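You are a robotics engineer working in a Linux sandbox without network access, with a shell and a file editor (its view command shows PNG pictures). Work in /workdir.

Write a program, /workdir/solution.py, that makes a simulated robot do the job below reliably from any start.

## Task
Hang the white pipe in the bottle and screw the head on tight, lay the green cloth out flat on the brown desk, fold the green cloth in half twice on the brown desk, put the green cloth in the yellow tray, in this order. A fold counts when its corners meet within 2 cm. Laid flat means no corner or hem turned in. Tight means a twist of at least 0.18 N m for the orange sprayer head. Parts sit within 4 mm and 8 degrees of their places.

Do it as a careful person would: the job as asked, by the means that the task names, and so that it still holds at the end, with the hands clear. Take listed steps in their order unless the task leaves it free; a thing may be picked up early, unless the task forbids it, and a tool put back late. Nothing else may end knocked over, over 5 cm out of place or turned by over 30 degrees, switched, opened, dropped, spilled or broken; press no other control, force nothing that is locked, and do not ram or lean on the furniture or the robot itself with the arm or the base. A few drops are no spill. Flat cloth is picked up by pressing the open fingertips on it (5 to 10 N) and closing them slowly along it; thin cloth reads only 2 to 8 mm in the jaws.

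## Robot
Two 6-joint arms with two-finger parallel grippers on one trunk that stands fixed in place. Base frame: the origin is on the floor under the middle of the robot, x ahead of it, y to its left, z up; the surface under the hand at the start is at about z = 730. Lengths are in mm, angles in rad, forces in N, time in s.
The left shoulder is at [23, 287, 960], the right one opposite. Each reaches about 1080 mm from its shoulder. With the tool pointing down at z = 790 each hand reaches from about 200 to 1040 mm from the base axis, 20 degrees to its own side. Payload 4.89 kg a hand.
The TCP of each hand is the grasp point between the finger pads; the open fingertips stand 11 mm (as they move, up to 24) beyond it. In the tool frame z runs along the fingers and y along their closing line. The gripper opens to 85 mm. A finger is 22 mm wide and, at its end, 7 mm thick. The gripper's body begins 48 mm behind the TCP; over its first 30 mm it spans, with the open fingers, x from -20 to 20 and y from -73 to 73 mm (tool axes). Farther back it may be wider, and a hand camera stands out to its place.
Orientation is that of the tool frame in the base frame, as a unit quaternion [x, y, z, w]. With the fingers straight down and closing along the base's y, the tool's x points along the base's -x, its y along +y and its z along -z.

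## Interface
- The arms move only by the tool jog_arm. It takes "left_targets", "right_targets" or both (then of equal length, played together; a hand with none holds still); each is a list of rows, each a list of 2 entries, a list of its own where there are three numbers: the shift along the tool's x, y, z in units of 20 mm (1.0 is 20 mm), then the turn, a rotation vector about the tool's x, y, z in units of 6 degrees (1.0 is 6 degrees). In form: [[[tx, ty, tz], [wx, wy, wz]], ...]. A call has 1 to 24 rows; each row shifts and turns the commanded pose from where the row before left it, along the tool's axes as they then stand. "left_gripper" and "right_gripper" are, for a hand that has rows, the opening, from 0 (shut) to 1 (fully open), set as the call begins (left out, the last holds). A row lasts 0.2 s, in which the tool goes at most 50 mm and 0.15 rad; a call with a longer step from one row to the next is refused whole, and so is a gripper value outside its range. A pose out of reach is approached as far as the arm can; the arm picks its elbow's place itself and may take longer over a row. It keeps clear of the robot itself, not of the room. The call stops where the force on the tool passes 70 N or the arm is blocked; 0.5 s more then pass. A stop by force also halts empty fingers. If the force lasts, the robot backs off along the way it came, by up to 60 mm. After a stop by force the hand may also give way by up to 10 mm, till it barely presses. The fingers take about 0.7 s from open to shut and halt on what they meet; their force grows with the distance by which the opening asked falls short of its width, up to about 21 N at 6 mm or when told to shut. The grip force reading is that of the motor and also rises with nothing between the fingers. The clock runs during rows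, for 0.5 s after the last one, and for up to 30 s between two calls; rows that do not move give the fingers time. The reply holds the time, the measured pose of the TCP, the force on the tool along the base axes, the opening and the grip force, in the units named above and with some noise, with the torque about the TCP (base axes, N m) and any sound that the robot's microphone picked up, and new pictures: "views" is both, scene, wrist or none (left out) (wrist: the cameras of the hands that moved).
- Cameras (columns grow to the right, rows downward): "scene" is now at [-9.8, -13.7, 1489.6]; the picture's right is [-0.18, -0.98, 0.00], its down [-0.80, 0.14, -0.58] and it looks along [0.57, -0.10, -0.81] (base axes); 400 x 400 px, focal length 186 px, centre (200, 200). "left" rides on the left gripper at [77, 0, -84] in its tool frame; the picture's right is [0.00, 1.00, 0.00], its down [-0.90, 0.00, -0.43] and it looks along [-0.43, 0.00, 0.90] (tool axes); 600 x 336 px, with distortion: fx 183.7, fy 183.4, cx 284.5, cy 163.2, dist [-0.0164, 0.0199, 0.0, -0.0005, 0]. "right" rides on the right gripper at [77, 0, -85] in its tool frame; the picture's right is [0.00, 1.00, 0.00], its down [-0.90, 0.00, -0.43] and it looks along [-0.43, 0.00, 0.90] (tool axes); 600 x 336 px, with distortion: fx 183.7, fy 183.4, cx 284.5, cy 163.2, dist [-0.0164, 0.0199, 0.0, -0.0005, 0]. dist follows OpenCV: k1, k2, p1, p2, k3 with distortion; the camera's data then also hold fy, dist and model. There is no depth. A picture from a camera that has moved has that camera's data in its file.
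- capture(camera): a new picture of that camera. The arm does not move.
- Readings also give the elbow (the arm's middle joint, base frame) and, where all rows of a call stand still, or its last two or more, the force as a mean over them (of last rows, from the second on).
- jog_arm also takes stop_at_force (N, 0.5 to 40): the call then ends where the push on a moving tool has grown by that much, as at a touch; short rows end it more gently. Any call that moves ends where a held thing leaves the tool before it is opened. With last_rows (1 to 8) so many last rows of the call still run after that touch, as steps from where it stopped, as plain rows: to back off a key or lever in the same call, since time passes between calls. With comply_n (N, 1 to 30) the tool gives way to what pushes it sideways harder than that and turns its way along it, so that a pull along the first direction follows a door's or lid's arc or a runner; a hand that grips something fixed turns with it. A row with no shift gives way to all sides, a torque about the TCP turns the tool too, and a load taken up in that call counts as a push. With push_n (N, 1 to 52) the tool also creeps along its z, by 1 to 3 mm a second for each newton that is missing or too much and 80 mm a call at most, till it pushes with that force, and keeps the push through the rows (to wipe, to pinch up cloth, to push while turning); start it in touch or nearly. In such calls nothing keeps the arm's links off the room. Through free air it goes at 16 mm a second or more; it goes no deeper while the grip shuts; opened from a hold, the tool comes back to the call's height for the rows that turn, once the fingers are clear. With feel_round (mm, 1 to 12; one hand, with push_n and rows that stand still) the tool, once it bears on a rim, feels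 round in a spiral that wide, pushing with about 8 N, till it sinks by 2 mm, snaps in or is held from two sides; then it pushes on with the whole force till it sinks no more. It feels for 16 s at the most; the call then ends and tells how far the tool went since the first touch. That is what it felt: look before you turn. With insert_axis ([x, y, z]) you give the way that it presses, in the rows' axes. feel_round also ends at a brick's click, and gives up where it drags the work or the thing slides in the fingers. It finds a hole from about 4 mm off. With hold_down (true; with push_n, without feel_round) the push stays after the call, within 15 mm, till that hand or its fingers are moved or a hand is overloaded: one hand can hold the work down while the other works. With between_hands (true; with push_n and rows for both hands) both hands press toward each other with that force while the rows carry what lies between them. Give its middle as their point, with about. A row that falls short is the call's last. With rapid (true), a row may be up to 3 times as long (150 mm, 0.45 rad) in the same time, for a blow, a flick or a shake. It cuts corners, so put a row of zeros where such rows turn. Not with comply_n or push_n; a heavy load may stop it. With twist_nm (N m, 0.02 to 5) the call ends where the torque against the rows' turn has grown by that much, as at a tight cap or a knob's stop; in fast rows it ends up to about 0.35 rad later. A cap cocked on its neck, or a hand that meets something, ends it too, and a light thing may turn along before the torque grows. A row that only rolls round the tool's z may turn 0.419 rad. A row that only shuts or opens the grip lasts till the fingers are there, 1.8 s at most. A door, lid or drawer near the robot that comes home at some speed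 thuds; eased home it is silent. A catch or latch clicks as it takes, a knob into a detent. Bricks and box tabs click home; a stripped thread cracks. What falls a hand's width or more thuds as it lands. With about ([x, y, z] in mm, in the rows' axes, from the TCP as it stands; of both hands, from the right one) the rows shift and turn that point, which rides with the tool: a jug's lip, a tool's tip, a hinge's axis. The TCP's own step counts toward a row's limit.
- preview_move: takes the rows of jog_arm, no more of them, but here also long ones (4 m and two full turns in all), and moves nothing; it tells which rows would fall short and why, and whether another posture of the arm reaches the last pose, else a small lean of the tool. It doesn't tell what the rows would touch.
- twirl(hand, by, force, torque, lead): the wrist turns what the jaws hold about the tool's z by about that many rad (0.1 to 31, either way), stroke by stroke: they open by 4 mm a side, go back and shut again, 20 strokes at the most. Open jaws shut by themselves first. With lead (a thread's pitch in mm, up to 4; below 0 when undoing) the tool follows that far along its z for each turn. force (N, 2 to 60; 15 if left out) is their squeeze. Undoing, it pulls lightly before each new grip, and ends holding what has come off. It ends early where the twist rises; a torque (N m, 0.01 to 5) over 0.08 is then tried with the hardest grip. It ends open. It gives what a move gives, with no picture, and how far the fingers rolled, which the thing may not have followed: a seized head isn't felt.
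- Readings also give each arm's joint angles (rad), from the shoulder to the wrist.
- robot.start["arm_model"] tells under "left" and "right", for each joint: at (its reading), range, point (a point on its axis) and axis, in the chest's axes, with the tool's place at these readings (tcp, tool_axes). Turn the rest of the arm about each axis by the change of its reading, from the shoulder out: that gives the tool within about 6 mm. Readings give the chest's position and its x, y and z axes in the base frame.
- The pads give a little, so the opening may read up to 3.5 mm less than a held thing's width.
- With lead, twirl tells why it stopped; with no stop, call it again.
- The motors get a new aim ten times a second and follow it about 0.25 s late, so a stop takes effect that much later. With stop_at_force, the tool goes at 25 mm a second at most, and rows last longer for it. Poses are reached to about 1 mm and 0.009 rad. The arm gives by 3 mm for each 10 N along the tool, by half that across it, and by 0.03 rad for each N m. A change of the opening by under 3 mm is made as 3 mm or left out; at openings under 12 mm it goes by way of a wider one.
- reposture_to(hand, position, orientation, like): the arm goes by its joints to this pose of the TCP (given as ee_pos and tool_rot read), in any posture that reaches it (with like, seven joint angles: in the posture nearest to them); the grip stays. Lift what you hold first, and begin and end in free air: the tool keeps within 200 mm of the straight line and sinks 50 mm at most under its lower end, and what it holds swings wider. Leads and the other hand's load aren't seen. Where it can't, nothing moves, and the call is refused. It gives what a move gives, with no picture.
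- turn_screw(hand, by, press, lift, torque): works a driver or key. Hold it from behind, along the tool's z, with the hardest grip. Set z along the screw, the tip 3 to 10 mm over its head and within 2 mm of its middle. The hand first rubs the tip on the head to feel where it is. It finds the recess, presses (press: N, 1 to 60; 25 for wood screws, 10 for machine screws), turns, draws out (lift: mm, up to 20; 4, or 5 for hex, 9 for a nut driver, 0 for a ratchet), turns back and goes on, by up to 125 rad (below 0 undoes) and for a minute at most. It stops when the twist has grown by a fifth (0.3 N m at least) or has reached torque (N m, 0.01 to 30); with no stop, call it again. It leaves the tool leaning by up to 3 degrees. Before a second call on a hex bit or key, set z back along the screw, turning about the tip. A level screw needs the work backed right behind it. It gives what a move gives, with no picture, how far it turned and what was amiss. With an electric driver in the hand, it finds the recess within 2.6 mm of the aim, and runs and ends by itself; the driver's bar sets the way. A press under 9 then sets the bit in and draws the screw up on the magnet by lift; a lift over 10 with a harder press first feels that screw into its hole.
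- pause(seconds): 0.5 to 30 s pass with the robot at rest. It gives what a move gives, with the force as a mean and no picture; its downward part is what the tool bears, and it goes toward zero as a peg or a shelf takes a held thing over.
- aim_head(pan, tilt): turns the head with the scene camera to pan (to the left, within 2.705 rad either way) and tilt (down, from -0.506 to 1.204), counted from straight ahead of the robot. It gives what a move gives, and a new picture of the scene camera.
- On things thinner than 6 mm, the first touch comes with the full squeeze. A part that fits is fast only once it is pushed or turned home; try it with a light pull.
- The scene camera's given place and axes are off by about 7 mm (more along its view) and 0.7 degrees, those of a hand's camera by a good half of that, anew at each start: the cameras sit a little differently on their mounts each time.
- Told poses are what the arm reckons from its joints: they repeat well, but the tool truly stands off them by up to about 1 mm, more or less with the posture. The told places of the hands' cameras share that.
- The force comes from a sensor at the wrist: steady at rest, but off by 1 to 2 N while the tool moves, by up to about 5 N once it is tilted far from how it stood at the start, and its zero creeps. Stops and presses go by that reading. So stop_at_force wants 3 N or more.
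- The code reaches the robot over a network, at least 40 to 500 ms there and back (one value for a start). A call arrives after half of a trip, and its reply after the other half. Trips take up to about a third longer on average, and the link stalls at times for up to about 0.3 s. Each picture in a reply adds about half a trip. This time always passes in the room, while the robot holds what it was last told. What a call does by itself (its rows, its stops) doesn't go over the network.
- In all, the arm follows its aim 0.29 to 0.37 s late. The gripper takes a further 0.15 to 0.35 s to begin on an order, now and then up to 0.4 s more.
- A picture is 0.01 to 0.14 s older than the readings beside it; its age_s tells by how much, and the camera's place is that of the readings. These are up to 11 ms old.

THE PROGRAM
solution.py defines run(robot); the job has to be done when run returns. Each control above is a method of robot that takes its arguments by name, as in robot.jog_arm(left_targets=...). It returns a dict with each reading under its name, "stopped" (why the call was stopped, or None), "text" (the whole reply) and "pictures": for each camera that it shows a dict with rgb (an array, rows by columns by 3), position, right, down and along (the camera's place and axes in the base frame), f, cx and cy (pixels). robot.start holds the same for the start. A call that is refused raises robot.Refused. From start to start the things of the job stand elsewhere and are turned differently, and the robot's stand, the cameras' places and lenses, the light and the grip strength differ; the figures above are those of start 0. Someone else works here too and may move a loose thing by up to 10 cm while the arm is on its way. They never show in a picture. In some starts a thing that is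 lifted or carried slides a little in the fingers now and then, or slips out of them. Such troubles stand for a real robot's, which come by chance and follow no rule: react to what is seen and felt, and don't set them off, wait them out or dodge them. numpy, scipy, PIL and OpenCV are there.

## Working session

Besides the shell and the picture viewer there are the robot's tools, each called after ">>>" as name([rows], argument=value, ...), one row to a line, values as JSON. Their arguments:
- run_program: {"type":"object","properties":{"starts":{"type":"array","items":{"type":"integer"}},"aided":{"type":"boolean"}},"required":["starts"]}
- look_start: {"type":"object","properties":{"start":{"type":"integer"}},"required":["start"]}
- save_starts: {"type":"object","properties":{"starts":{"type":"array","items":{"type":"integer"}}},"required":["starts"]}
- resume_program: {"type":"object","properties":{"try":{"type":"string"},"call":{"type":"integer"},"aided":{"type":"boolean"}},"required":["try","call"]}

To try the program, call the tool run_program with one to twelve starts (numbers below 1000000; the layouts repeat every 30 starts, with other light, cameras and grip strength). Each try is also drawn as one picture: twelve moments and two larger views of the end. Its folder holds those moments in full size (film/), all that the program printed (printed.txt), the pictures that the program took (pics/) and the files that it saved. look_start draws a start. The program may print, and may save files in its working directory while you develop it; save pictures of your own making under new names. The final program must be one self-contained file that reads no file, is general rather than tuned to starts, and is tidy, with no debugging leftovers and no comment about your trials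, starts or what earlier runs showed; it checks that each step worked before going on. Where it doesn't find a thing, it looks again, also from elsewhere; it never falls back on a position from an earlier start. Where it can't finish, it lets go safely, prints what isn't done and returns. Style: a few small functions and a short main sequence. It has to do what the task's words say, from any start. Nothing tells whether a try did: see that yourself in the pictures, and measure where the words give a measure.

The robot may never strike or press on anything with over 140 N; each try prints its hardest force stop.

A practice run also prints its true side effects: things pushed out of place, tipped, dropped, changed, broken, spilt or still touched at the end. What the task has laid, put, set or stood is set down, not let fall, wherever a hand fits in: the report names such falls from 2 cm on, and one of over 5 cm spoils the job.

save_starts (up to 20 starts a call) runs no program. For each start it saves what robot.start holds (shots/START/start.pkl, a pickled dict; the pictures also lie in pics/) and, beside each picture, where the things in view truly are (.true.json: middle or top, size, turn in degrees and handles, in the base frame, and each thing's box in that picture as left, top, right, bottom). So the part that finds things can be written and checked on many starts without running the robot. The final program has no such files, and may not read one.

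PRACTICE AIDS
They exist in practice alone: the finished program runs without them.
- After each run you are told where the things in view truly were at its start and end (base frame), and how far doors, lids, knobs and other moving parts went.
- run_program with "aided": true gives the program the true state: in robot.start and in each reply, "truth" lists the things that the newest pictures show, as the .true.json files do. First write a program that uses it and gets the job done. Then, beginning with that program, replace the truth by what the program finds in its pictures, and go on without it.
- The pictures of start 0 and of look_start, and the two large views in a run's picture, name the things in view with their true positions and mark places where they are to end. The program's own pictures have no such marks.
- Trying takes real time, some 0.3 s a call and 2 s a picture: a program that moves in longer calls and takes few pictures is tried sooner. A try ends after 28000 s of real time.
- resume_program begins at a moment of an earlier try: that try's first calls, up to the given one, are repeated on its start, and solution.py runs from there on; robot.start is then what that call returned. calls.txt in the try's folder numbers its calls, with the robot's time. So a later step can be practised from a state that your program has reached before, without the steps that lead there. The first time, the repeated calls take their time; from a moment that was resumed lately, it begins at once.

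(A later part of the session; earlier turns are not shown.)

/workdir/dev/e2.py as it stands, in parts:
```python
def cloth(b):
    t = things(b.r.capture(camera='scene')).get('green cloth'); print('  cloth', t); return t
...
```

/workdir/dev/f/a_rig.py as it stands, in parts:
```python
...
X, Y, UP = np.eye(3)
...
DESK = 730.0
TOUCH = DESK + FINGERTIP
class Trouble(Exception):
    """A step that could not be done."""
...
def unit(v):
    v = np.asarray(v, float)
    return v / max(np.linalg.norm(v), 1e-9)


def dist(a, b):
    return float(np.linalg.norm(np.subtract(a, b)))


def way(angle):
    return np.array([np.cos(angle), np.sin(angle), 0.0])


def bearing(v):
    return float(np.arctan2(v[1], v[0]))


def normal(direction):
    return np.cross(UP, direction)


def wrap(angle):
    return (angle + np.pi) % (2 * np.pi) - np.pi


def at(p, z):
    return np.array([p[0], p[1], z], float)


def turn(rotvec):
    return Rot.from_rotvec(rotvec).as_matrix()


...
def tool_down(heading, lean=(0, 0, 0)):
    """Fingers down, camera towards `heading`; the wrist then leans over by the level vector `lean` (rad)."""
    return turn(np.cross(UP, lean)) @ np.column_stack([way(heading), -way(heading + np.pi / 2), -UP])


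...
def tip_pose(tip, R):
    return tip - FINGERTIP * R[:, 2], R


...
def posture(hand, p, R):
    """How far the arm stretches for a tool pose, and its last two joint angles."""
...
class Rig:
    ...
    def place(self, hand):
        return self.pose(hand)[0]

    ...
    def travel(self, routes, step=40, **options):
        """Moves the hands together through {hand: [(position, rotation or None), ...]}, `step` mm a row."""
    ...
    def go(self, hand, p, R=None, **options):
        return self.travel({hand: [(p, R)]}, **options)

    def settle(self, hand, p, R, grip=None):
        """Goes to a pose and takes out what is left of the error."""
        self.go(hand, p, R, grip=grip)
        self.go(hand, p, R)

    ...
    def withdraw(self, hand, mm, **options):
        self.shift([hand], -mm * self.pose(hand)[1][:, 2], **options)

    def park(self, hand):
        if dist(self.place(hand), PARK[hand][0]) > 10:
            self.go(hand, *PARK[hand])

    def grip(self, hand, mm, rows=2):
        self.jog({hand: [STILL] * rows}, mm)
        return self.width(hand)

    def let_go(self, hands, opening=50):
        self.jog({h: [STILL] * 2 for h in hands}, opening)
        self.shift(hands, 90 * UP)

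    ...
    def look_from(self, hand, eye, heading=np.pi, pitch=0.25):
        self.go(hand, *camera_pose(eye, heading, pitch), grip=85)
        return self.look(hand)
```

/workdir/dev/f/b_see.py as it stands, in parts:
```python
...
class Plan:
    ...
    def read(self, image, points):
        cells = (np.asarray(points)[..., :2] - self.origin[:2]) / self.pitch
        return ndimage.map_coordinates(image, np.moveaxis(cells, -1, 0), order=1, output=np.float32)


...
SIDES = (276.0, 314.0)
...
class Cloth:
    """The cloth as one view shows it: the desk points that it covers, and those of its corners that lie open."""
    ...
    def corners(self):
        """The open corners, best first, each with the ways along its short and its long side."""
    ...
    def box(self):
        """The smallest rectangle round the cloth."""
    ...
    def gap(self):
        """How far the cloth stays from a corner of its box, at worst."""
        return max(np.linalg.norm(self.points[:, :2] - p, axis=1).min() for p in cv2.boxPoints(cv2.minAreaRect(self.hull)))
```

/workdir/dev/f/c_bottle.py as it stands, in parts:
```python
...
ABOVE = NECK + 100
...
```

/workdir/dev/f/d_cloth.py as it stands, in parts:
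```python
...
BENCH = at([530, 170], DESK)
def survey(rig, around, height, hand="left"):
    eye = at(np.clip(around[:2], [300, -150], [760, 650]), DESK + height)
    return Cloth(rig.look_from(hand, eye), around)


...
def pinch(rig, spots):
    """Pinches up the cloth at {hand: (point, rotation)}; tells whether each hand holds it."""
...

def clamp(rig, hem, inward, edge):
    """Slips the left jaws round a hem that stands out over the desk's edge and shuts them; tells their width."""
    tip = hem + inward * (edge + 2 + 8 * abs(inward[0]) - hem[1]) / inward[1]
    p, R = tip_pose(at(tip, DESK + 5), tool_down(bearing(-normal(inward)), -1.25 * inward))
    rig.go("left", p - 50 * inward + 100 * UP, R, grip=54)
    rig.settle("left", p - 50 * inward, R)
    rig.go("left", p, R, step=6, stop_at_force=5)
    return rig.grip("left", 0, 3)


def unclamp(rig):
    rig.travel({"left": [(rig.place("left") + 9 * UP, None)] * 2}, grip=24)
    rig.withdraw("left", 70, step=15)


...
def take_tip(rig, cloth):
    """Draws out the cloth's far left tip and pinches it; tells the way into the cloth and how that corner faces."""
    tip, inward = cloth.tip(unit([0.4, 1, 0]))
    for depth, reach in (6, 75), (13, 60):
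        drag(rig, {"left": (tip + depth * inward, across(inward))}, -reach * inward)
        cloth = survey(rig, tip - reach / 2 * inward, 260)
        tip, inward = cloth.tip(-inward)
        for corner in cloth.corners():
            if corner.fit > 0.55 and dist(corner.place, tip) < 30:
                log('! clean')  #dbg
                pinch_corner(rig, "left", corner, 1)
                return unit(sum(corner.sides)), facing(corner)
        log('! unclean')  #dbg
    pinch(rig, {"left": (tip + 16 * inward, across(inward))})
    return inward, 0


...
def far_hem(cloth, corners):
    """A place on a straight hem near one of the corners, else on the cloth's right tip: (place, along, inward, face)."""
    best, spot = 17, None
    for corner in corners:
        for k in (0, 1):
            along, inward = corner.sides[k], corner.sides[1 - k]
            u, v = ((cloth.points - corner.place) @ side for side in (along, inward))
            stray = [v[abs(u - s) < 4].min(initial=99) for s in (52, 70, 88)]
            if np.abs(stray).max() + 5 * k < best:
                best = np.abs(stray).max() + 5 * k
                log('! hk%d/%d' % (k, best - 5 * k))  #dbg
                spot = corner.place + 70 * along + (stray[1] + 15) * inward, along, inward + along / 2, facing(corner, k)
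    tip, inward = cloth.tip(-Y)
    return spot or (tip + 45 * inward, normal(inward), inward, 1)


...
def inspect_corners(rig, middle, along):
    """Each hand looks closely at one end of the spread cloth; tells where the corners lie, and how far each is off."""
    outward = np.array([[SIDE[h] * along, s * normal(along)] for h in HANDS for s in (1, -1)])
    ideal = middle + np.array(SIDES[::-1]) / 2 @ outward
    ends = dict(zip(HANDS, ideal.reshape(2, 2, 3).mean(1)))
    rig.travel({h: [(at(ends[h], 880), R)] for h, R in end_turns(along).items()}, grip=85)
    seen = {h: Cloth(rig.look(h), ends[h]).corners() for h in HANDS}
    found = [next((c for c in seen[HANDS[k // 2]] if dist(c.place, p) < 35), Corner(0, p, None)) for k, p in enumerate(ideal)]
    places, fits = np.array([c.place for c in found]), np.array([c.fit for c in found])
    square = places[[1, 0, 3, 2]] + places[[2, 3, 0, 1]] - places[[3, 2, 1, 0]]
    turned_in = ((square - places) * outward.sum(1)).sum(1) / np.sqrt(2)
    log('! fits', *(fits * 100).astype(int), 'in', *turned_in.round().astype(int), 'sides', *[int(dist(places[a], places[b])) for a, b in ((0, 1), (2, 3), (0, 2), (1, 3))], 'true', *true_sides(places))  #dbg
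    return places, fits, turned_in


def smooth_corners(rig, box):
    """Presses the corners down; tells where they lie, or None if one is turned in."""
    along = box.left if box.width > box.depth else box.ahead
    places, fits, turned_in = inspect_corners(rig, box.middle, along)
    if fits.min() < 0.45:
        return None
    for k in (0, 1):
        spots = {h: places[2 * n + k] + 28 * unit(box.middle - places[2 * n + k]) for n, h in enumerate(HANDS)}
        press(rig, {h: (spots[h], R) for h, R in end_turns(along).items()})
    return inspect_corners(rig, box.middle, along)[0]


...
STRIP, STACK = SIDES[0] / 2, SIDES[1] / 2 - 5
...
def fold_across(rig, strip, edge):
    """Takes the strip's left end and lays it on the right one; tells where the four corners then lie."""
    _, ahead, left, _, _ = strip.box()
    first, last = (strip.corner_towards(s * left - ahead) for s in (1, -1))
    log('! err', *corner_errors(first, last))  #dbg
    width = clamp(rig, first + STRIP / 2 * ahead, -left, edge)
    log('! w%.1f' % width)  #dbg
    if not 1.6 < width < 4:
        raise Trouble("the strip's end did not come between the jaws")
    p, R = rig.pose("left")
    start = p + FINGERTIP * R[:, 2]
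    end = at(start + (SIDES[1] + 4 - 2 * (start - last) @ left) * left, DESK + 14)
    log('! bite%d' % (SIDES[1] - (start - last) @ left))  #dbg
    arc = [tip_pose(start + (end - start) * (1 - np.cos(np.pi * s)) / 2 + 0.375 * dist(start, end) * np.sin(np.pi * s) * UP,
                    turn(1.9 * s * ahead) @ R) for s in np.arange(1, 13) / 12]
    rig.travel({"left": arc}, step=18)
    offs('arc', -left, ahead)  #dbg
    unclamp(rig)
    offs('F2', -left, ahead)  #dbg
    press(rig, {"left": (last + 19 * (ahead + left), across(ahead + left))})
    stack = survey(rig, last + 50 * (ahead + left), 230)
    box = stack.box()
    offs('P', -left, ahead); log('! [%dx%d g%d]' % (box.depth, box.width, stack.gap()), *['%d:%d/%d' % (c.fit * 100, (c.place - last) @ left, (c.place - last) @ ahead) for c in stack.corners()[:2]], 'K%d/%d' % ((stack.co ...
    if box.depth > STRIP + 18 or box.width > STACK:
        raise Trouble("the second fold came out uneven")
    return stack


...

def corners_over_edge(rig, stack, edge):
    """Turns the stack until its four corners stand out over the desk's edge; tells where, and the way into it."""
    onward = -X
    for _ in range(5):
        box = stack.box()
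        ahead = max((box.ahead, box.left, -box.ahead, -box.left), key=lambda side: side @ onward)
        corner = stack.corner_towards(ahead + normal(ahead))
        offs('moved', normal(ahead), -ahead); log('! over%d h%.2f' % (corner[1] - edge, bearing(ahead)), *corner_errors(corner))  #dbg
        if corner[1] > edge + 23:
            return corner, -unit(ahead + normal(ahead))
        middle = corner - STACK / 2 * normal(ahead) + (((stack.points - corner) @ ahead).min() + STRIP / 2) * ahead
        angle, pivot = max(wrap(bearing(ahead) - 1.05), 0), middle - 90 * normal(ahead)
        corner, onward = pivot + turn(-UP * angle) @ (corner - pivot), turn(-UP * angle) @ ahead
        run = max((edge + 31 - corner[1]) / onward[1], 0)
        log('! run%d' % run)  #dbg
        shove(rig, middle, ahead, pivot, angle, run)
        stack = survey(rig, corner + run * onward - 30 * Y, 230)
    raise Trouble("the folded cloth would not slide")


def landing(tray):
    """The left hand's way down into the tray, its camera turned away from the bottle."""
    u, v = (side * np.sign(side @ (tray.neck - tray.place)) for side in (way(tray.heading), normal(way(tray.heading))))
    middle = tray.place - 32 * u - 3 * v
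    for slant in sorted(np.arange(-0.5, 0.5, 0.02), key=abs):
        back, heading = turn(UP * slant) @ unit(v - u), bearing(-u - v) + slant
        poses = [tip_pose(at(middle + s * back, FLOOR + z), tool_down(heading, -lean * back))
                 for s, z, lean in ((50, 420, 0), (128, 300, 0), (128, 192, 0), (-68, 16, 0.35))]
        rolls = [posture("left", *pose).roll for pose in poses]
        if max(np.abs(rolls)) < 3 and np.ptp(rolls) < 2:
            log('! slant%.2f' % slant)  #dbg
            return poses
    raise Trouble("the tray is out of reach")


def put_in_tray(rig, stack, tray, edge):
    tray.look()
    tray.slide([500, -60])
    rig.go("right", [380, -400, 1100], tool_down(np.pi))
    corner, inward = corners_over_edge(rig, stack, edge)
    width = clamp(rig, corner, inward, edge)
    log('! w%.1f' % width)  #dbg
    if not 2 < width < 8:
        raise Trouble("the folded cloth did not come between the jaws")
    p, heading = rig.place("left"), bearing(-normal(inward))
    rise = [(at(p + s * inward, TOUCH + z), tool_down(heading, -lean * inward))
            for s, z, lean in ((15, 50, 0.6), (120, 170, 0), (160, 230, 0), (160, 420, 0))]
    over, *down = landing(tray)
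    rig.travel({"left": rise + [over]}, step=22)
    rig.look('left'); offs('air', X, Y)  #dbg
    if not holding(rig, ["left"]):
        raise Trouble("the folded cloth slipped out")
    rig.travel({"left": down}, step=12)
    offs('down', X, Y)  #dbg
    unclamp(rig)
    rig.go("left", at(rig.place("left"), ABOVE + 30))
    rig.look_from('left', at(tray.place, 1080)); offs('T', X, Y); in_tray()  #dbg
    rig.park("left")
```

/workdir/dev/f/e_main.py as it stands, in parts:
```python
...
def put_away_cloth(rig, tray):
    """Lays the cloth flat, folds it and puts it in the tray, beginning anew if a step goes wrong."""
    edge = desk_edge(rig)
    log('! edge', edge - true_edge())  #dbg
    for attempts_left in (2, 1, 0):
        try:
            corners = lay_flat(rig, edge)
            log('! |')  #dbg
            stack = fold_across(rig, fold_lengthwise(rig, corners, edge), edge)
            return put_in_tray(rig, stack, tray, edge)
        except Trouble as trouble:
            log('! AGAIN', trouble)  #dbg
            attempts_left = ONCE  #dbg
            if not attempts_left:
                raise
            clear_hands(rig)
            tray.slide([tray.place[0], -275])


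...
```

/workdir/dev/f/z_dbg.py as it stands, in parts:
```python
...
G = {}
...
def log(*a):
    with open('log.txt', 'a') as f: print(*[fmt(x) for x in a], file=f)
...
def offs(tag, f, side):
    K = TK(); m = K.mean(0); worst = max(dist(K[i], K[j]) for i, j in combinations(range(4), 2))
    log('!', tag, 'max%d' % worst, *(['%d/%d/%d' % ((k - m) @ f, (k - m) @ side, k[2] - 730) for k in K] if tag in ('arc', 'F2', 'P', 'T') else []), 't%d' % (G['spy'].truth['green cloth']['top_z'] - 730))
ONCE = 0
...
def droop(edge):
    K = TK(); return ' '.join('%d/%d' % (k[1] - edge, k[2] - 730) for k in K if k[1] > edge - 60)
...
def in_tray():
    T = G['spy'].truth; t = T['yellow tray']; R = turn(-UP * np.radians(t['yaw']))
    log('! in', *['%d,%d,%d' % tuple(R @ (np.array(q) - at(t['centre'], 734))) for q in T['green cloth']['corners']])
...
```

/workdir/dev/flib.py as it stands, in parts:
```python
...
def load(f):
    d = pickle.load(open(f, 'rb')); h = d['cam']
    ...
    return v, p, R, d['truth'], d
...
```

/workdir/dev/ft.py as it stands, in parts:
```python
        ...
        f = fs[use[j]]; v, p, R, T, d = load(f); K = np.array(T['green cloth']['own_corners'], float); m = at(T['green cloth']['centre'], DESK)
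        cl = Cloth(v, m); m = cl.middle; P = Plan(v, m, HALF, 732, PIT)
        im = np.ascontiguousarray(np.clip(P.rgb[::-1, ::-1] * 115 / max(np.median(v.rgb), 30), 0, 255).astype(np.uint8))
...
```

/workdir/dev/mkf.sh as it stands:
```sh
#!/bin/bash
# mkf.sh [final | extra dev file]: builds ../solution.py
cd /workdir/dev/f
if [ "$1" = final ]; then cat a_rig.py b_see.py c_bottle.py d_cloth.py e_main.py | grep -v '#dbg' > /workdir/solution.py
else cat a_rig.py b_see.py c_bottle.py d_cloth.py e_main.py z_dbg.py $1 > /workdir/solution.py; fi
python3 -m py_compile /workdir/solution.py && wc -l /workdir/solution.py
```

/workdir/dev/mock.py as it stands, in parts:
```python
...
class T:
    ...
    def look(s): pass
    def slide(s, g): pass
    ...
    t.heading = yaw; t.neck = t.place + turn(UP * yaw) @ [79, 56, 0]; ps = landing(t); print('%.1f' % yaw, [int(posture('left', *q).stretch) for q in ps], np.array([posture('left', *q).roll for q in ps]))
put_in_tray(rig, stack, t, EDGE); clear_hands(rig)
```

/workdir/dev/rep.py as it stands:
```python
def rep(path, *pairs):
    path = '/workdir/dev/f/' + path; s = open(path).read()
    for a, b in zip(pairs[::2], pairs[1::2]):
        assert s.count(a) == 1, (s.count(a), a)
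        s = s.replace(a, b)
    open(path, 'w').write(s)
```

```bash
cd /workdir/dev; sed -i 's/cl = Cloth(v, m); m = cl.middle;/cl = Cloth(v, m); m = K[3] * [1, 1, 0] + [-20, -25, 730] if os.environ.get("K") else cl.middle;/' ft.py; K=1 H=75 P=.55 python3 ft.py 049 212,220,221 3; cp /workdir/tmp/m.png /workdir/tmp/m1.png; K=1 H=75 P=.55 python3 ft.py 050 224,228 3; python3 -c "
import cv2,numpy as np
a,b=cv2.imread('/workdir/tmp/m1.png'),cv2.imread('/workdir/tmp/m.png'); cv2.imwrite('/workdir/tmp/m.png',np.vstack([a,b]))"
```

```text
(no output)
```

View /workdir/tmp/m.png

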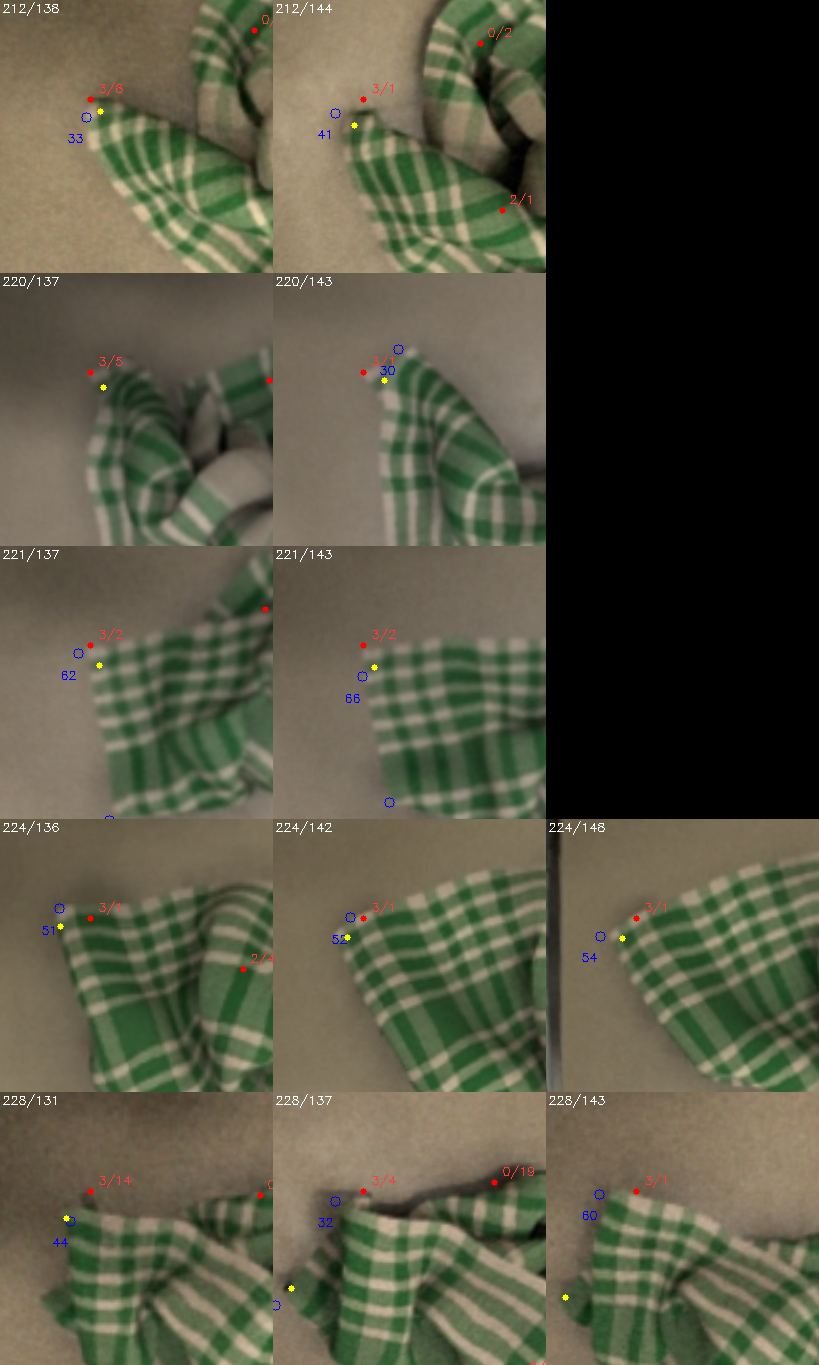

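```bash
cd /workdir/dev; cat > t_in.py <<'E'
exec(open('/workdir/dev/flib.py').read())
for r in sorted(glob.glob(f'/workdir/runs/{sys.argv[1]}_start*')):
    fs = sorted(glob.glob(r + '/c*.pkl'), key=lambda f: int(f.split('/c')[-1][:-4]))
    fs = [f for f in fs if 'put_in_tray' in pickle.load(open(f, 'rb'))['who'] and pickle.load(open(f, 'rb'))['cam'] == 'left']
    if not fs: continue
    v, p, R, T, d = load(fs[-1]); m = at(T['yellow tray']['centre'], DESK); K = np.array(T['green cloth']['own_corners'], float)
    cl = Cloth(v, m); b = cl.box(); yaw = np.radians(T['yellow tray']['yaw'])
    q = (cl.points - m) @ np.array([way(yaw), normal(way(yaw))]).T
    print(r[-3:], 'max%d' % max(dist(a, c) for a, c in combinations(K, 2)), '%dx%d g%d a%d' % (b.depth, b.width, cl.gap(), cl.area), q.min(0).round(), q.max(0).round(), ['%d' % (c.fit * 100) for c in cl.corners()])
E
python3 t_in.py 050; python3 s.py 049 c | sed 's/|#.*//' | cut -c1-330
```

```text
222 max14 136x142 g18 a17276 [-101.  -83.] [41. 54.] ['84', '83', '65', '63']
223 max44 138x138 g15 a17952 [-93. -91.] [48. 49.] ['84', '72', '70', '56']
224 max17 143x127 g9 a17292 [-104.  -83.] [47. 55.] ['89', '85', '73', '66']
210: 140 edge 10 clean p2.8 hem p2.8 S331 B1 p1.9 S277 [267x310 g17 a88] o94 [274x308 g12 a92] o97 fits 76 79 79 80 in -1 -11 11 1 sides 283 275 301 308 true 271 264 307 303 408 402 z 1 12 10 5 brush 2 fits 77 78 82 81 in -2 -11 11 2 sides 283 274 303 309 true 271 264 308 303 408 403 z 1 12 8 5 fits 81 81 83 82 in -3 -8 8 3 side
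211: 
212: 129 edge 9 p4.0 hem p3.5 S262 B1 p2.9 S249 [254x292 g56 a64] o68 [254x292 g56 a64] o68 p10.8 p2.9 S219 [309x273 g28 a92] o98 [310x274 g29 a92] o98 p2.4 p2.4 S238 [310x277 g25 a93] o98 [313x276 g9 a95] o100 fits 80 80 74 82 in 1 3 -3 -1 sides 279 282 314 313 true 273 260 304 314 414 403 z 14 7 24 6 fits 83 83 78 82 in 0 1 -1
213: 131 edge 9 clean p2.9 hem p2.9 S308 B0 p2.9 S225 [307x272 g19 a91] o98 [312x274 g14 a92] o99 fits 58 82 85 86 in 14 10 -10 -14 sides 261 278 313 316 true 268 270 314 312 412 413 z 1 1 5 1 brush 0 fits 0 0 0 0 in 0 0 0 0 sides 276 276 314 314 true 266 270 313 310 409 412 z 1 1 6 1 brush 0 fits 0 0 0 0 in 0 0 0 0 sides 276 27
214: 
215: 136 edge 9 clean p2.4 hem p1.9 S333 B1 p3.1 S276 [268x310 g12 a90] o97 [276x310 g14 a92] o100 fits 77 84 69 81 in 2 -4 4 -2 sides 283 281 299 303 true 273 267 307 303 405 409 z 1 1 8 9 brush 2 fits 77 84 76 81 in 0 -2 2 0 sides 283 281 303 304 true 273 268 310 303 405 412 z 1 1 4 9 fits 82 85 80 82 in -2 0 0 2 sides 280 279
216: 129 edge 8 clean p2.5 B0 p2.5 S286 B1 p2.5 S278 [237x312 g31 a79] o83 [237x312 g31 a79] o83 p2.8 p2.5 REACH#187 S192 [296x272 g53 a85] o88 [296x272 g53 a85] o88 p2.5 p2.8 S238 [284x272 g7 a85] o89 [285x274 g8 a86] o89 p1.6 p1.9 REACH#235 S238 [309x279 g15 a92] o98 [314x277 g12 a95] o100 fits 86 85 70 67 in -6 6 -6 6 sides 2
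217: 165 edge 8 clean p2.3 B0 p3.0 S286 B1 SLIP#203 p1.5 S269 [271x307 g19 a88] o94 [274x308 g11 a92] o99 fits 79 86 76 85 in 1 -5 5 -1 sides 280 277 308 313 true 273 273 308 311 413 412 z 1 1 1 2 fits 81 86 76 84 in 0 -5 5 0 sides 281 277 309 312 true 274 272 309 311 413 413 z 1 1 1 2 
218: 142 edge 10 clean p2.4 hem p2.9 S345 B1 p2.4 S276 [260x314 g14 a88] o94 [276x312 g12 a94] o97 fits 75 79 69 84 in 6 -6 6 -6 sides 283 283 303 312 true 273 269 309 311 413 410 z 1 10 1 6 brush 2 fits 76 80 76 84 in 2 -5 5 -2 sides 283 281 308 313 true 273 272 309 311 413 412 z 1 10 1 6 fits 82 81 76 83 in 2 -3 3 -2 sides 281
219: 122 edge 10 clean p2.4 hem p2.4 S342 B1 p2.4 S277 [262x306 g11 a87] o91 [274x308 g12 a92] o99 fits 76 85 71 86 in 4 -11 11 -4 sides 284 279 302 312 true 272 268 306 310 414 405 z 1 8 14 1 brush 2 fits 0 0 0 0 in 0 0 0 0 sides 276 276 314 314 true 269 271 312 306 410 411 z 1 8 10 1 brush 3 fits 0 0 0 0 in 0 0 0 0 sides 276 2
220: 128 edge 10 p3.2 B1 p4.0 S289 B0 REACH#165 MEET#165 REACH#166 MEET#166 REACH#167 MEET#167 p0.0 B1 p8.4 S298 B0 REACH#190 MEET#190 REACH#191 MEET#191 REACH#192 MEET#192 p0.0 B1 p2.4 S324 B1 p2.4 S287 [220x306 g105 a54] o59 [220x306 g105 a54] o59 p2.4 p2.4 S264 [253x307 g24 a80] o87 [253x307 g24 a80] o87 p2.4 p2.8 S276 [240x3
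221: 128 edge 11 clean p10.7 hem p4.3 S331 B0 p2.3 REACH#172 S247 [298x270 g23 a85] o90 [313x272 g16 a92] o99 fits 83 77 75 77 in -11 8 -8 11 sides 280 278 310 297 true 263 268 313 295 414 393 z 1 1 14 1 brush 3 fits 84 77 75 78 in -10 8 -8 10 sides 280 278 310 298 true 263 268 313 295 414 393 z 1 1 14 1 fits 85 79 79 79 in -2 0Traceback (most recent call last):
  File "/workdir/dev/t_in.py", line 6, in <module>
    v, p, R, T, d = load(fs[-1]); m = at(T['yellow tray']['centre'], DESK); K = np.array(T['green cloth']['own_corners'], float)
                                         ~^^^^^^^^^^^^^^^
KeyError: 'yellow tray'
```

```bash
cd /workdir/dev; sed -i "s/    v, p, R, T, d = load(fs\[-1\]); m = /    v, p, R, T, d = load(fs[-1])\n    if 'yellow tray' not in T: continue\n    m = /" t_in.py; python3 t_in.py 050
```

```text
222 max14 136x142 g18 a17276 [-101.  -83.] [41. 54.] ['84', '83', '65', '63']
223 max44 138x138 g15 a17952 [-93. -91.] [48. 49.] ['84', '72', '70', '56']
224 max17 143x127 g9 a17292 [-104.  -83.] [47. 55.] ['89', '85', '73', '66']
226 max22 145x137 g20 a17636 [-89. -77.] [50. 70.] ['83', '70', '67', '62']
227 max17 139x137 g17 a17440 [-89. -92.] [47. 51.] ['85', '83', '77', '65']
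228 max31 130x139 g16 a16476 [-80. -80.] [51. 59.] ['83', '79', '72', '66']
229 max33 133x149 g23 a16544 [-91. -86.] [46. 63.] ['84', '77', '60', '31']
230 max159 196x125 g52 a17256 [-91. -93.] [ 42. 102.] ['67', '49', '30']
231 max21 142x142 g24 a18056 [-91. -91.] [49. 54.] ['80', '75', '73', '50', '39']
233 max29 138x136 g21 a16880 [-92. -92.] [48. 52.] ['83', '82', '64', '60']
```

```bash
cd /workdir/dev; cat > t_air.py <<'E'
exec(open('/workdir/dev/flib.py').read())
for r in sorted(glob.glob(f'/workdir/runs/{sys.argv[1]}_start*')):
    fs = sorted(glob.glob(r + '/c*.pkl'), key=lambda f: int(f.split('/c')[-1][:-4]))
    fs = [f for f in fs if pickle.load(open(f, 'rb'))['who'].startswith('put_in_tray') and pickle.load(open(f, 'rb'))['cam'] == 'left']
    if not fs: continue
    v, p, R, T, d = load(fs[0]); c = T.get('green cloth')
    if not c: continue
    print(r[-3:], 'centre', (np.array(c['centre']) - p) @ R, *[((np.array(q) - p) @ R).round() for q in c['corners']], c.get('size'))
print(c.keys())
E
python3 t_air.py 050
```

```text
222 centre [-2.1 -0.5 96.8] [-95.  19. 104.] [100.   9.  91.] [ 99. -16.  92.] [-97.  -2. 103.] None
223 centre [-7.5  0.3 92.7] [-100.    6.   95.] [93. 12. 86.] [ 88. -29.  95.] [-99. -16.  98.] None
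224 centre [-3.8  3.7 96.6] [98.  2. 94.] [ 92. -29.  96.] [-98.  -1. 102.] [-96.  19. 100.] None
226 centre [-11.3   1.5 100.5] [-105.   21.  105.] [92. 14. 98.] [92. 14. 98.] [-111.    7.  110.] None
227 centre [-2.6 -1.5 98.3] [-97.  13. 103.] [86. 18. 83.] [102.  -3.  94.] [-95. -10. 106.] None
228 centre [-3.9 -2.3 94.7] [-105.   -0.  106.] [-98.  13. 104.] [96. 16. 85.] [101.   1.  95.] None
229 centre [-4.4 -1.1 96. ] [-107.  -11.  104.] [-100.    2.  101.] [93. 15. 93.] [91. -7. 89.] None
230 centre [ -7.1   4.6 112.8] [-35.  75. 177.] [87. 19. 91.] [ -3. -57. 187.] [-58.  51. 122.] None
231 centre [-5.  -0.7 96.8] [94. 15. 95.] [ 98. -11.  91.] [-106.   -9.  110.] [-101.    5.  104.] None
233 centre [-5.3  1.3 93.3] [ 92. -30.  93.] [-107.   -1.  105.] [-99.  10.  97.] [94. -2. 91.] None
dict_keys(['name', 'centre', 'corners', 'top_z', 'own_corners', 'lies_open'])
```

```bash
cd /workdir/dev; cp -r f f_050; python3 - <<'E'
exec(open('/workdir/dev/rep.py').read())
rep('d_cloth.py',
"[300, -150], [760, 650]", "[300, -60], [760, 650]",
'''def clamp(rig, hem, inward, edge):
    """Slips the left jaws round a hem that stands out over the desk's edge and shuts them; tells their width."""
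    tip = hem + inward * (edge + 2 + 8 * abs(inward[0]) - hem[1]) / inward[1]
    p, R = tip_pose(at(tip, DESK + 5), tool_down(bearing(-normal(inward)), -1.25 * inward))
    rig.go("left", p - 50 * inward + 100 * UP, R, grip=54)
    rig.settle("left", p - 50 * inward, R)
    rig.go("left", p, R, step=6, stop_at_force=5)
    return rig.grip("left", 0, 3)
''', '''def clamp(rig, hem, inward, edge, heading):
    """Scoops up a hem that droops over the desk's edge and shuts the left jaws on it; tells their width."""
    p = at(hem + inward * (edge + 14.5 + 10 * abs(inward[0]) - hem[1]) / inward[1], DESK + 7)
    R = tool_down(heading, -1.25 * inward)
    rig.go("left", p - 50 * inward + 100 * UP, R, grip=56)
    rig.settle("left", p - 50 * inward, R)
    if not rig.go("left", p, R, step=6, stop_at_force=5):
        p = rig.place("left") - 4 * inward
        log('! bumped')  #dbg
    log('! s', droop(edge))  #dbg
    rig.go("left", p + 30 * UP, R, step=6, stop_at_force=8)
    log('! >', droop(edge))  #dbg
    return rig.grip("left", 0, 3)
''',
"unit([0.4, 1, 0])", "unit([0.7, 1, 0])",
'''            if np.abs(stray).max() + 5 * k < best:
                best = np.abs(stray).max() + 5 * k
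                log('! hk%d/%d' % (k, best - 5 * k))  #dbg
''', '''            if np.abs(stray).max() < best:
                best = np.abs(stray).max()
                log('! hk%d/%d' % (k, best))  #dbg
''',
"best, spot = 17, None", "best, spot = 15, None",
"clamp(rig, first + STRIP / 2 * ahead, -left, edge)", "clamp(rig, first + STRIP / 2 * ahead, -left, edge, bearing(-ahead))",
"(SIDES[1] + 4 - 2 * (start - last) @ left)", "(SIDES[1] - 9 - 2 * (start - last) @ left)",
"log('! bite%d' % (SIDES[1] - (start - last) @ left))", "log('! bite%d' % (SIDES[1] - 13 - (start - last) @ left))",
"if corner[1] > edge + 23:", "if corner[1] > edge + 20:",
'''        angle, pivot = max(wrap(bearing(ahead) - 1.05), 0), middle - 90 * normal(ahead)
''', '''        angle, pivot = wrap(bearing(ahead) - 1.05), middle - 90 * normal(ahead)
        angle *= angle > 0.2
''',
"(edge + 31 - corner[1])", "(edge + 29 - corner[1])",
"(-68, 16, 0.35))]", "LAST())]  #dbg\n                 for s, z, lean in ((50, 420, 0), (128, 300, 0), (128, 192, 0), (-64, 30, 0.55))]" if 0 else "LAST())]",
'''    width = clamp(rig, corner, inward, edge)
''', '''    heading = bearing(normal(inward))
    width = clamp(rig, corner, inward, edge, heading)
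''',
'''    p, heading = rig.place("left"), bearing(-normal(inward))
    rise = [(at(p + s * inward, TOUCH + z), tool_down(heading, -lean * inward))
            for s, z, lean in ((15, 50, 0.6), (120, 170, 0), (160, 230, 0), (160, 420, 0))]
''', '''    rise = [(at(rig.place("left") + s * inward, TOUCH + z), tool_down(heading, -lean * inward))
            for s, z, lean in ((20, 65, 0.6), (115, 170, 0), (155, 230, 0), (155, 420, 0))]
''',
'''    rig.look_from('left', at(tray.place, 1080)); offs('T', X, Y); in_tray()  #dbg
    rig.park("left")
''', '''    cloth = survey(rig, tray.place, 350)
    offs('T', X, Y); log('! [%dx%d g%d]' % (*cloth.box()[3:], cloth.gap()))  #dbg
    if max(cloth.box()[3:]) > STRIP + 27 or cloth.gap() > 35 or dist(cloth.middle, tray.place) > 70:
        take_out(rig, cloth, tray)
        raise Trouble("the cloth did not land neatly in the tray")
    rig.park("left")
''',
'''def put_in_tray(rig, stack, tray, edge):
''', '''def take_out(rig, cloth, tray):
    """Carries the cloth from the tray back to the desk."""
    spot = min(cloth.points, key=lambda p: dist(p, tray.place + (tray.place - tray.neck) / 5))
    R = tool_down(bearing(tray.place - tray.neck))
    rig.go("left", at(spot, ABOVE), R)
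    pinch(rig, {"left": (spot, R)})
    route = [at(spot, 1180), at(BENCH, 1100), at(BENCH + 120 * Y, TOUCH + 30)]
    rig.travel({"left": [(p, R) for p in route]}, step=25)
    rig.let_go(["left"])


def put_in_tray(rig, stack, tray, edge):
''',
'''    places, fits = np.array([c.place for c in found]), np.array([c.fit for c in found])
    square = places[[1, 0, 3, 2]] + places[[2, 3, 0, 1]] - places[[3, 2, 1, 0]]
    turned_in = ((square - places) * outward.sum(1)).sum(1) / np.sqrt(2)
    log('! fits', *(fits * 100).astype(int), 'in', *turned_in.round().astype(int), 'sides',''',
'''    places, fits = np.array([c.place for c in found]), np.array([c.fit for c in found])
    log('! fits', *(fits * 100).astype(int), 'sides',''',
"    return places, fits, turned_in\n", "    return places, fits\n",
"places, fits, turned_in = inspect_corners", "places, fits = inspect_corners",
"tells where the corners lie, and how far each is off.", "tells where the corners lie and how open they are.",
)
open('/workdir/dev/f/z_dbg.py', 'a').write('''def VAR(n=2): return int(abs(G['spy'].start['pictures']['left']['position'][0]) * 10 + G['spy'].start['right_ee_pos'][1] * 10) % n
def LAST(): return [(-64, 30, 0.55), (-60, 42, 0.75)][VAR()]
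''')
rep('d_cloth.py', "log('! slant%.2f' % slant)", "log('! slant%.2f V%d' % (slant, VAR()))")
E
cd /workdir/tmp; sed -i 's/^put_in_tray(rig, stack, t, EDGE); clear_hands(rig)/try: put_in_tray(rig, stack, t, EDGE)\nexcept Trouble as e: print(e)\nclear_hands(rig)/' ../dev/mock.py; sed -i 's/^t = T()$/t = T(); LAST = lambda: (-60, 42, 0.75)/' ../dev/mock.py; python3 ../dev/mock.py 2>&1 | grep -v '^! slant' | tail -70 | cut -c1-170
```

```text
! bite18
! [136x124 g2] 99:124/3 99:0/141 K-1/1
0.0 [656, 515, 451, 793] [-1.4 -1.4 -1.4 -1.5]
0.2 [661, 524, 461, 793] [-1.7 -1.7 -1.7 -1.6]
0.4 [669, 539, 478, 784] [-1.9 -1.9 -1.9 -1.7]
0.6 [678, 557, 499, 768] [-2.1 -2.2 -2.2 -1.8]
0.8 [689, 580, 524, 745] [-2.3 -2.4 -2.4 -2. ]
1.0 [700, 604, 551, 716] [-2.5 -2.6 -2.6 -2.1]
1.2 [711, 630, 579, 680] [-2.7 -2.8 -2.8 -2.2]
1.4 [721, 651, 602, 648] [-2.9 -3.  -3.  -2.3]
1.6 [724, 654, 605, 654] [-2.9 -3.  -3.  -2.3]
1.8 [757, 740, 697, 442] [2.6 2.5 2.5 3. ]
2.0 [759, 742, 699, 441] [2.6 2.5 2.5 3. ]
2.2 [759, 742, 699, 444] [2.6 2.5 2.5 3. ]
2.4 [763, 754, 712, 409] [2.4 2.3 2.3 2.7]
2.6 [766, 763, 722, 377] [2.2 2.2 2.2 2.5]
2.8 [767, 769, 727, 354] [2.1 2.  2.  2.2]
3.0 [765, 769, 728, 340] [1.9 1.8 1.8 2. ]
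3.2 [762, 766, 724, 337] [1.7 1.7 1.7 1.7]
3.4 [756, 758, 716, 344] [1.5 1.5 1.5 1.5]
3.6 [749, 745, 703, 361] [1.3 1.4 1.4 1.3]
3.8 [740, 729, 686, 385] [1.2 1.2 1.2 1. ]
4.0 [729, 710, 665, 415] [1.  1.  1.  0.8]
4.2 [718, 688, 641, 450] [0.8 0.9 0.9 0.5]
4.4 [707, 664, 615, 490] [0.6 0.7 0.7 0.2]
4.6 [695, 638, 588, 535] [ 0.4  0.5  0.5 -0.1]
4.8 [684, 613, 560, 583] [ 0.2  0.3  0.3 -0.4]
5.0 [674, 588, 532, 629] [-0.   0.1  0.1 -0.6]
5.2 [666, 564, 507, 672] [-0.2 -0.1 -0.1 -0.8]
5.4 [659, 544, 484, 709] [-0.4 -0.3 -0.3 -0.9]
5.6 [654, 528, 466, 741] [-0.7 -0.5 -0.5 -1.1]
5.8 [652, 518, 454, 765] [-0.9 -0.8 -0.8 -1.2]
6.0 [652, 512, 448, 782] [-1.1 -1.  -1.  -1.3]
6.2 [654, 513, 449, 792] [-1.3 -1.3 -1.3 -1.5]
! over-292 h3.14
! run15
   unreachable left [412.6 400.4 755. ] [229.8   1.6   2.4] shove
   unreachable left [410.6 408.6 755. ] [227.3   1.6   2.5] shove
shove [528.4 343.2 732. ] [-1.  0.  0.] 2.0915926535897933 15.170386998878312 [414.1 414.8 819. ]
! over26 h1.05
! s 
! > 
! w2.4
   unreachable left [457.1 466.2 925. ] [345.6   1.6  -3. ] put_in_tray
   unreachable left [459.7 456.5 940. ] [356.1   1.6  -3. ] put_in_tray
   unreachable left [462.4 446.9 955. ] [367.2   1.6  -3. ] put_in_tray
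   unreachable left [465.  437.2 970. ] [378.7   1.6  -3. ] put_in_tray
   unreachable left [467.6 427.6 985. ] [390.6   1.6  -3. ] put_in_tray
   unreachable left [ 467.6  427.6 1006.1] [405.4   1.6  -3. ] put_in_tray
   unreachable left [ 467.6  427.6 1027.2] [420.6   1.6  -3. ] put_in_tray
   unreachable left [ 467.6  427.6 1048.3] [436.4   1.6  -3. ] put_in_tray
   unreachable left [ 467.6  427.6 1069.4] [452.6   1.6  -3. ] put_in_tray
   unreachable left [ 467.6  427.6 1090.6] [469.2   1.6  -3. ] put_in_tray
   unreachable left [ 467.6  427.6 1111.7] [486.1   1.6  -3. ] put_in_tray
   unreachable left [ 467.6  427.6 1132.8] [503.3   1.6  -3. ] put_in_tray
   unreachable left [ 467.6  427.6 1153.9] [520.9   1.6  -3. ] put_in_tray
   unreachable left [ 467.6  427.6 1175. ] [538.7   1.6  -3. ] put_in_tray
   unreachable left [ 523.8 -126.4  813.5] [803.9   1.5  -1.5] shift
   unreachable left [ 530.  -133.7  823.8] [814.8   1.5  -1.5] shift
   unreachable left [ 536.1 -141.   834. ] [825.8   1.5  -1.5] shift
   unreachable left [ 542.3 -148.3  844.3] [836.9   1.5  -1.5] shift
   unreachable left [ 548.4 -155.6  854.5] [848.1   1.5  -1.5] shift
   unreachable left [ 548.4 -155.6  894.4] [855.5   1.5  -1.5] go
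   unreachable left [ 548.4 -155.6  934.3] [864.7   1.5  -1.5] go
   unreachable left [ 548.4 -155.6  974.1] [875.7   1.5  -1.5] go
   unreachable left [ 548.4 -155.6 1014. ] [888.3   1.5  -1.5] go
   unreachable left [ 549.8 -143.6 1010. ] [863.1   1.5  -1.3] go
   unreachable left [ 551.1 -131.7 1006.1] [837.3   1.5  -1.2] go
   unreachable left [ 552.5 -119.7 1002.1] [811.    1.5  -1.1] go
lost sight of the cloth
```

```bash
cd /workdir/dev; python3 - <<'E'
exec(open('/workdir/dev/rep.py').read())
rep('d_cloth.py',
'''def corners_over_edge(rig, stack, edge):
    """Turns the stack until its four corners stand out over the desk's edge; tells where, and the way into it."""
    onward = -X
''', '''def corners_over_edge(rig, stack, onward, edge):
    """Turns the stack until its four corners stand out over the desk's edge; tells where, and which way it faces."""
''',
"return corner, -unit(ahead + normal(ahead))", "return corner, ahead",
'''    tray.look()
    tray.slide([500, -60])
    rig.go("right", [380, -400, 1100], tool_down(np.pi))
    corner, inward = corners_over_edge(rig, stack, edge)
    heading = bearing(normal(inward))
    width = clamp(rig, corner, inward, edge, heading)
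''', '''    corner, ahead = corners_over_edge(rig, stack, -X, edge)
    tray.look()
    tray.slide([485, -25])
    rig.go("right", [380, -400, 1100], tool_down(np.pi))
    corner, ahead = corners_over_edge(rig, survey(rig, corner - 30 * Y, 230), ahead, edge)
    inward = -unit(ahead + normal(ahead))
    heading = bearing(normal(inward))
    width = clamp(rig, corner, inward, edge, heading)
''',
'''tool_down(heading, -lean * inward))
            for s, z, lean in ((20, 65, 0.6), (115, 170, 0), (155, 230, 0), (155, 420, 0))]''',
'''tool_down(heading - spin, -lean * inward))
            for s, z, lean, spin in ((20, 65, 0.6, 0), (115, 170, 0, 0.6), (155, 230, 0, 0.9), (155, 420, 0, 0.9))]''',
'''rig.withdraw("left", 70, step=15)''', '''rig.withdraw("left", 50, step=15)''',
'''    rig.go("left", at(rig.place("left"), ABOVE + 30))
    cloth = survey''', '''    rig.go("left", at(rig.place("left"), ABOVE + 20), over[1])
    cloth = survey''')
E
cd /workdir/tmp; cat > r2.py <<'E'
exec(open('/workdir/dev/flib.py').read())
LAST = lambda: (-60, 42, 0.75); VAR = lambda: 1; log = lambda *a: None
for edge in (455, 505, 555, 605):
  for x in (400, 470):
    for b in (1.0, 1.25):
      inward = -way(b + np.pi/4); heading = bearing(normal(inward)); p = np.array([x, edge+17, 767.])
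      ps = [(p, tool_down(heading, -1.25*inward))] + [(at(p + s * inward, TOUCH + z), tool_down(heading - spin, -lean * inward)) for s, z, lean, spin in ((20, 65, 0.6, 0), (115, 170, 0, 0.6), (155, 230, 0, 0.9), (155, 420, 0, 0.9))]
      print(edge, x, b, *['%d/%.1f/%.2f' % tuple(posture('left', *q)) for q in ps])
class T: place = at([485, -25], 730)
t = T()
for yaw in np.arange(0, 6.28, .3):
    t.heading = yaw; t.neck = t.place + turn(UP * yaw) @ [79, 56, 0]; ps = landing(t); p, R = ps[-1]; q = p + 9*UP - 50*R[:,2]
    ps += [(q, R), (at(q, ABOVE+20), ps[0][1])]
    print('%.1f' % yaw, [int(posture('left', *q).stretch) for q in ps], np.array([posture('left', *q).roll for q in ps]), np.array([posture('left', *q).bend for q in ps[3:5]]), (p - 242*R[:,2]).round())
E
python3 r2.py
```

```text
455 400 1.0 339/2.2/-1.82 257/2.0/-2.39 320/1.6/-2.55 374/1.6/-2.36 526/1.6/-2.36
455 400 1.25 280/2.3/-1.89 221/2.1/-2.61 341/1.6/-2.79 399/1.6/-2.59 544/1.6/-2.59
455 470 1.0 391/2.3/-1.90 316/2.1/-2.54 379/1.6/-2.58 427/1.6/-2.38 565/1.6/-2.38
455 470 1.25 326/2.5/-2.02 280/2.1/-2.79 402/1.6/-2.82 455/1.6/-2.61 587/1.6/-2.61
505 400 1.0 379/2.2/-1.80 285/2.0/-2.30 316/1.6/-2.41 366/1.6/-2.22 521/1.6/-2.22
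505 400 1.25 323/2.3/-1.87 251/2.1/-2.51 338/1.6/-2.66 393/1.6/-2.46 540/1.6/-2.46
505 470 1.0 426/2.3/-1.87 341/2.1/-2.44 375/1.6/-2.47 420/1.6/-2.26 560/1.6/-2.26
505 470 1.25 365/2.4/-1.98 305/2.1/-2.68 399/1.6/-2.71 449/1.6/-2.50 582/1.6/-2.50
555 400 1.0 420/2.1/-1.78 318/2.0/-2.23 317/1.6/-2.27 364/1.6/-2.09 520/1.6/-2.09
555 400 1.25 367/2.3/-1.85 285/2.0/-2.43 341/1.6/-2.53 392/1.6/-2.34 539/1.6/-2.34
555 470 1.0 464/2.2/-1.84 370/2.0/-2.37 377/1.6/-2.35 418/1.6/-2.15 559/1.6/-2.15
555 470 1.25 406/2.4/-1.94 335/2.1/-2.59 401/1.6/-2.61 448/1.6/-2.40 582/1.6/-2.40
605 400 1.0 462/2.1/-1.76 353/1.9/-2.17 325/1.6/-2.15 367/1.6/-1.96 521/1.6/-1.96
605 400 1.25 412/2.2/-1.83 322/2.0/-2.37 349/1.6/-2.42 395/1.6/-2.22 542/1.6/-2.22
605 470 1.0 503/2.2/-1.82 402/2.0/-2.30 383/1.6/-2.25 420/1.6/-2.04 560/1.6/-2.04
605 470 1.25 448/2.4/-1.91 368/2.1/-2.52 408/1.6/-2.51 452/1.6/-2.29 584/1.6/-2.29
0.0 [630, 487, 419, 757, 797, 659] [-1.4 -1.4 -1.4 -1.5 -1.5 -1.4] [1.5 1.5] [ 624. -199.  971.]
0.3 [638, 502, 436, 754, 793, 661] [-1.7 -1.8 -1.8 -1.6 -1.6 -1.7] [1.6 1.6] [ 669. -150.  971.]
0.6 [651, 527, 465, 735, 771, 656] [-2.1 -2.1 -2.1 -1.8 -1.8 -2. ] [1.8 1.8] [698. -90. 971.]
0.9 [666, 560, 502, 699, 732, 645] [-2.4 -2.5 -2.5 -2.  -2.  -2.2] [1.9 1.9] [708. -24. 971.]
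1.2 [683, 598, 543, 649, 677, 629] [-2.7 -2.8 -2.8 -2.2 -2.2 -2.5] [2.1 2. ] [698.  42. 971.]
1.5 [695, 622, 570, 617, 640, 619] [-2.9 -3.  -3.  -2.3 -2.3 -2.6] [2.1 2.1] [686.  78. 971.]
1.8 [698, 625, 573, 624, 648, 625] [-2.9 -3.  -3.  -2.3 -2.3 -2.6] [2.1 2.1] [696.  80. 971.]
2.1 [732, 713, 669, 399, 389, 543] [2.5 2.5 2.5 3.  3.1 2.8] [2.3 2.3] [522. 190. 971.]
2.4 [734, 721, 676, 377, 361, 535] [2.4 2.4 2.4 2.8 2.9 2.7] [2.3 2.3] [500. 197. 971.]
2.7 [738, 734, 690, 329, 298, 515] [2.2 2.1 2.1 2.4 2.5 2.3] [2.2 2.2] [434. 192. 971.]
3.0 [737, 737, 694, 303, 263, 501] [1.9 1.9 1.9 2.  2.1 2. ] [2. 2.] [372. 167. 971.]
3.3 [731, 731, 687, 301, 261, 495] [1.6 1.6 1.6 1.7 1.7 1.7] [1.7 1.7] [320. 125. 971.]
3.6 [721, 715, 670, 322, 290, 497] [1.4 1.4 1.4 1.3 1.3 1.3] [1.3 1.3] [283.  70. 971.]
3.9 [708, 691, 644, 361, 341, 506] [1.1 1.2 1.2 0.9 0.9 1. ] [1.1 1. ] [264.   6. 971.]
4.2 [692, 660, 611, 411, 407, 523] [0.8 0.9 0.9 0.5 0.4 0.6] [0.9 0.9] [265. -61. 971.]
4.5 [675, 624, 572, 473, 484, 545] [ 0.5  0.6  0.6  0.1 -0.   0.3] [0.8 0.8] [ 285. -124.  971.]
4.8 [659, 586, 530, 544, 566, 569] [ 0.2  0.4  0.4 -0.3 -0.4 -0. ] [0.8 0.9] [ 324. -179.  971.]
5.1 [645, 550, 490, 612, 642, 594] [-0.1  0.1  0.1 -0.7 -0.7 -0.3] [0.9 1. ] [ 376. -220.  971.]
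5.4 [634, 518, 455, 671, 706, 617] [-0.4 -0.3 -0.3 -0.9 -1.  -0.6] [1.1 1.1] [ 439. -243.  971.]
5.7 [627, 496, 429, 716, 754, 637] [-0.7 -0.6 -0.6 -1.1 -1.2 -0.9] [1.2 1.2] [ 505. -247.  971.]
6.0 [626, 485, 417, 745, 785, 651] [-1.1 -1.  -1.  -1.3 -1.3 -1.2] [1.4 1.4] [ 570. -231.  971.]
```

```bash
cd /workdir/dev; python3 - <<'E'
exec(open('/workdir/dev/rep.py').read())
rep('d_cloth.py', "tray.slide([485, -25])", "tray.slide([495, -25])", "[380, -400, 1100]", "[380, -400, 1200]")
rep('e_main.py', "            attempts_left = ONCE  #dbg\n", "            attempts_left = min(attempts_left, 1) if attempts_left == 2 else 0  #dbg\n")
E
./mkf.sh; cd /workdir/tmp; python3 ../dev/mock.py 2>&1 | grep -v '^! slant\|^[0-9]\.[0-9] ' | tail -12 | cut -c1-170
```

```text
1436 /workdir/solution.py
shove [528.4 343.2 732. ] [-1.  0.  0.] 2.0915926535897933 15.170386998878312 [414.1 414.8 819. ]
! over26 h1.05
! over26 h1.06
! s 
! > 
! w2.4
   unreachable left [ 523.1 -125.6  812.4] [802.8   1.5  -1.5] shift
   unreachable left [ 528.6 -132.2  821.6] [812.5   1.5  -1.5] shift
   unreachable left [ 534.1 -138.7  830.7] [822.3   1.5  -1.5] shift
   unreachable left [ 539.6 -145.2  839.9] [832.1   1.5  -1.5] shift
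   unreachable left [ 539.6 -145.2  867.2] [807.6   1.5  -1.4] go
lost sight of the cloth
```

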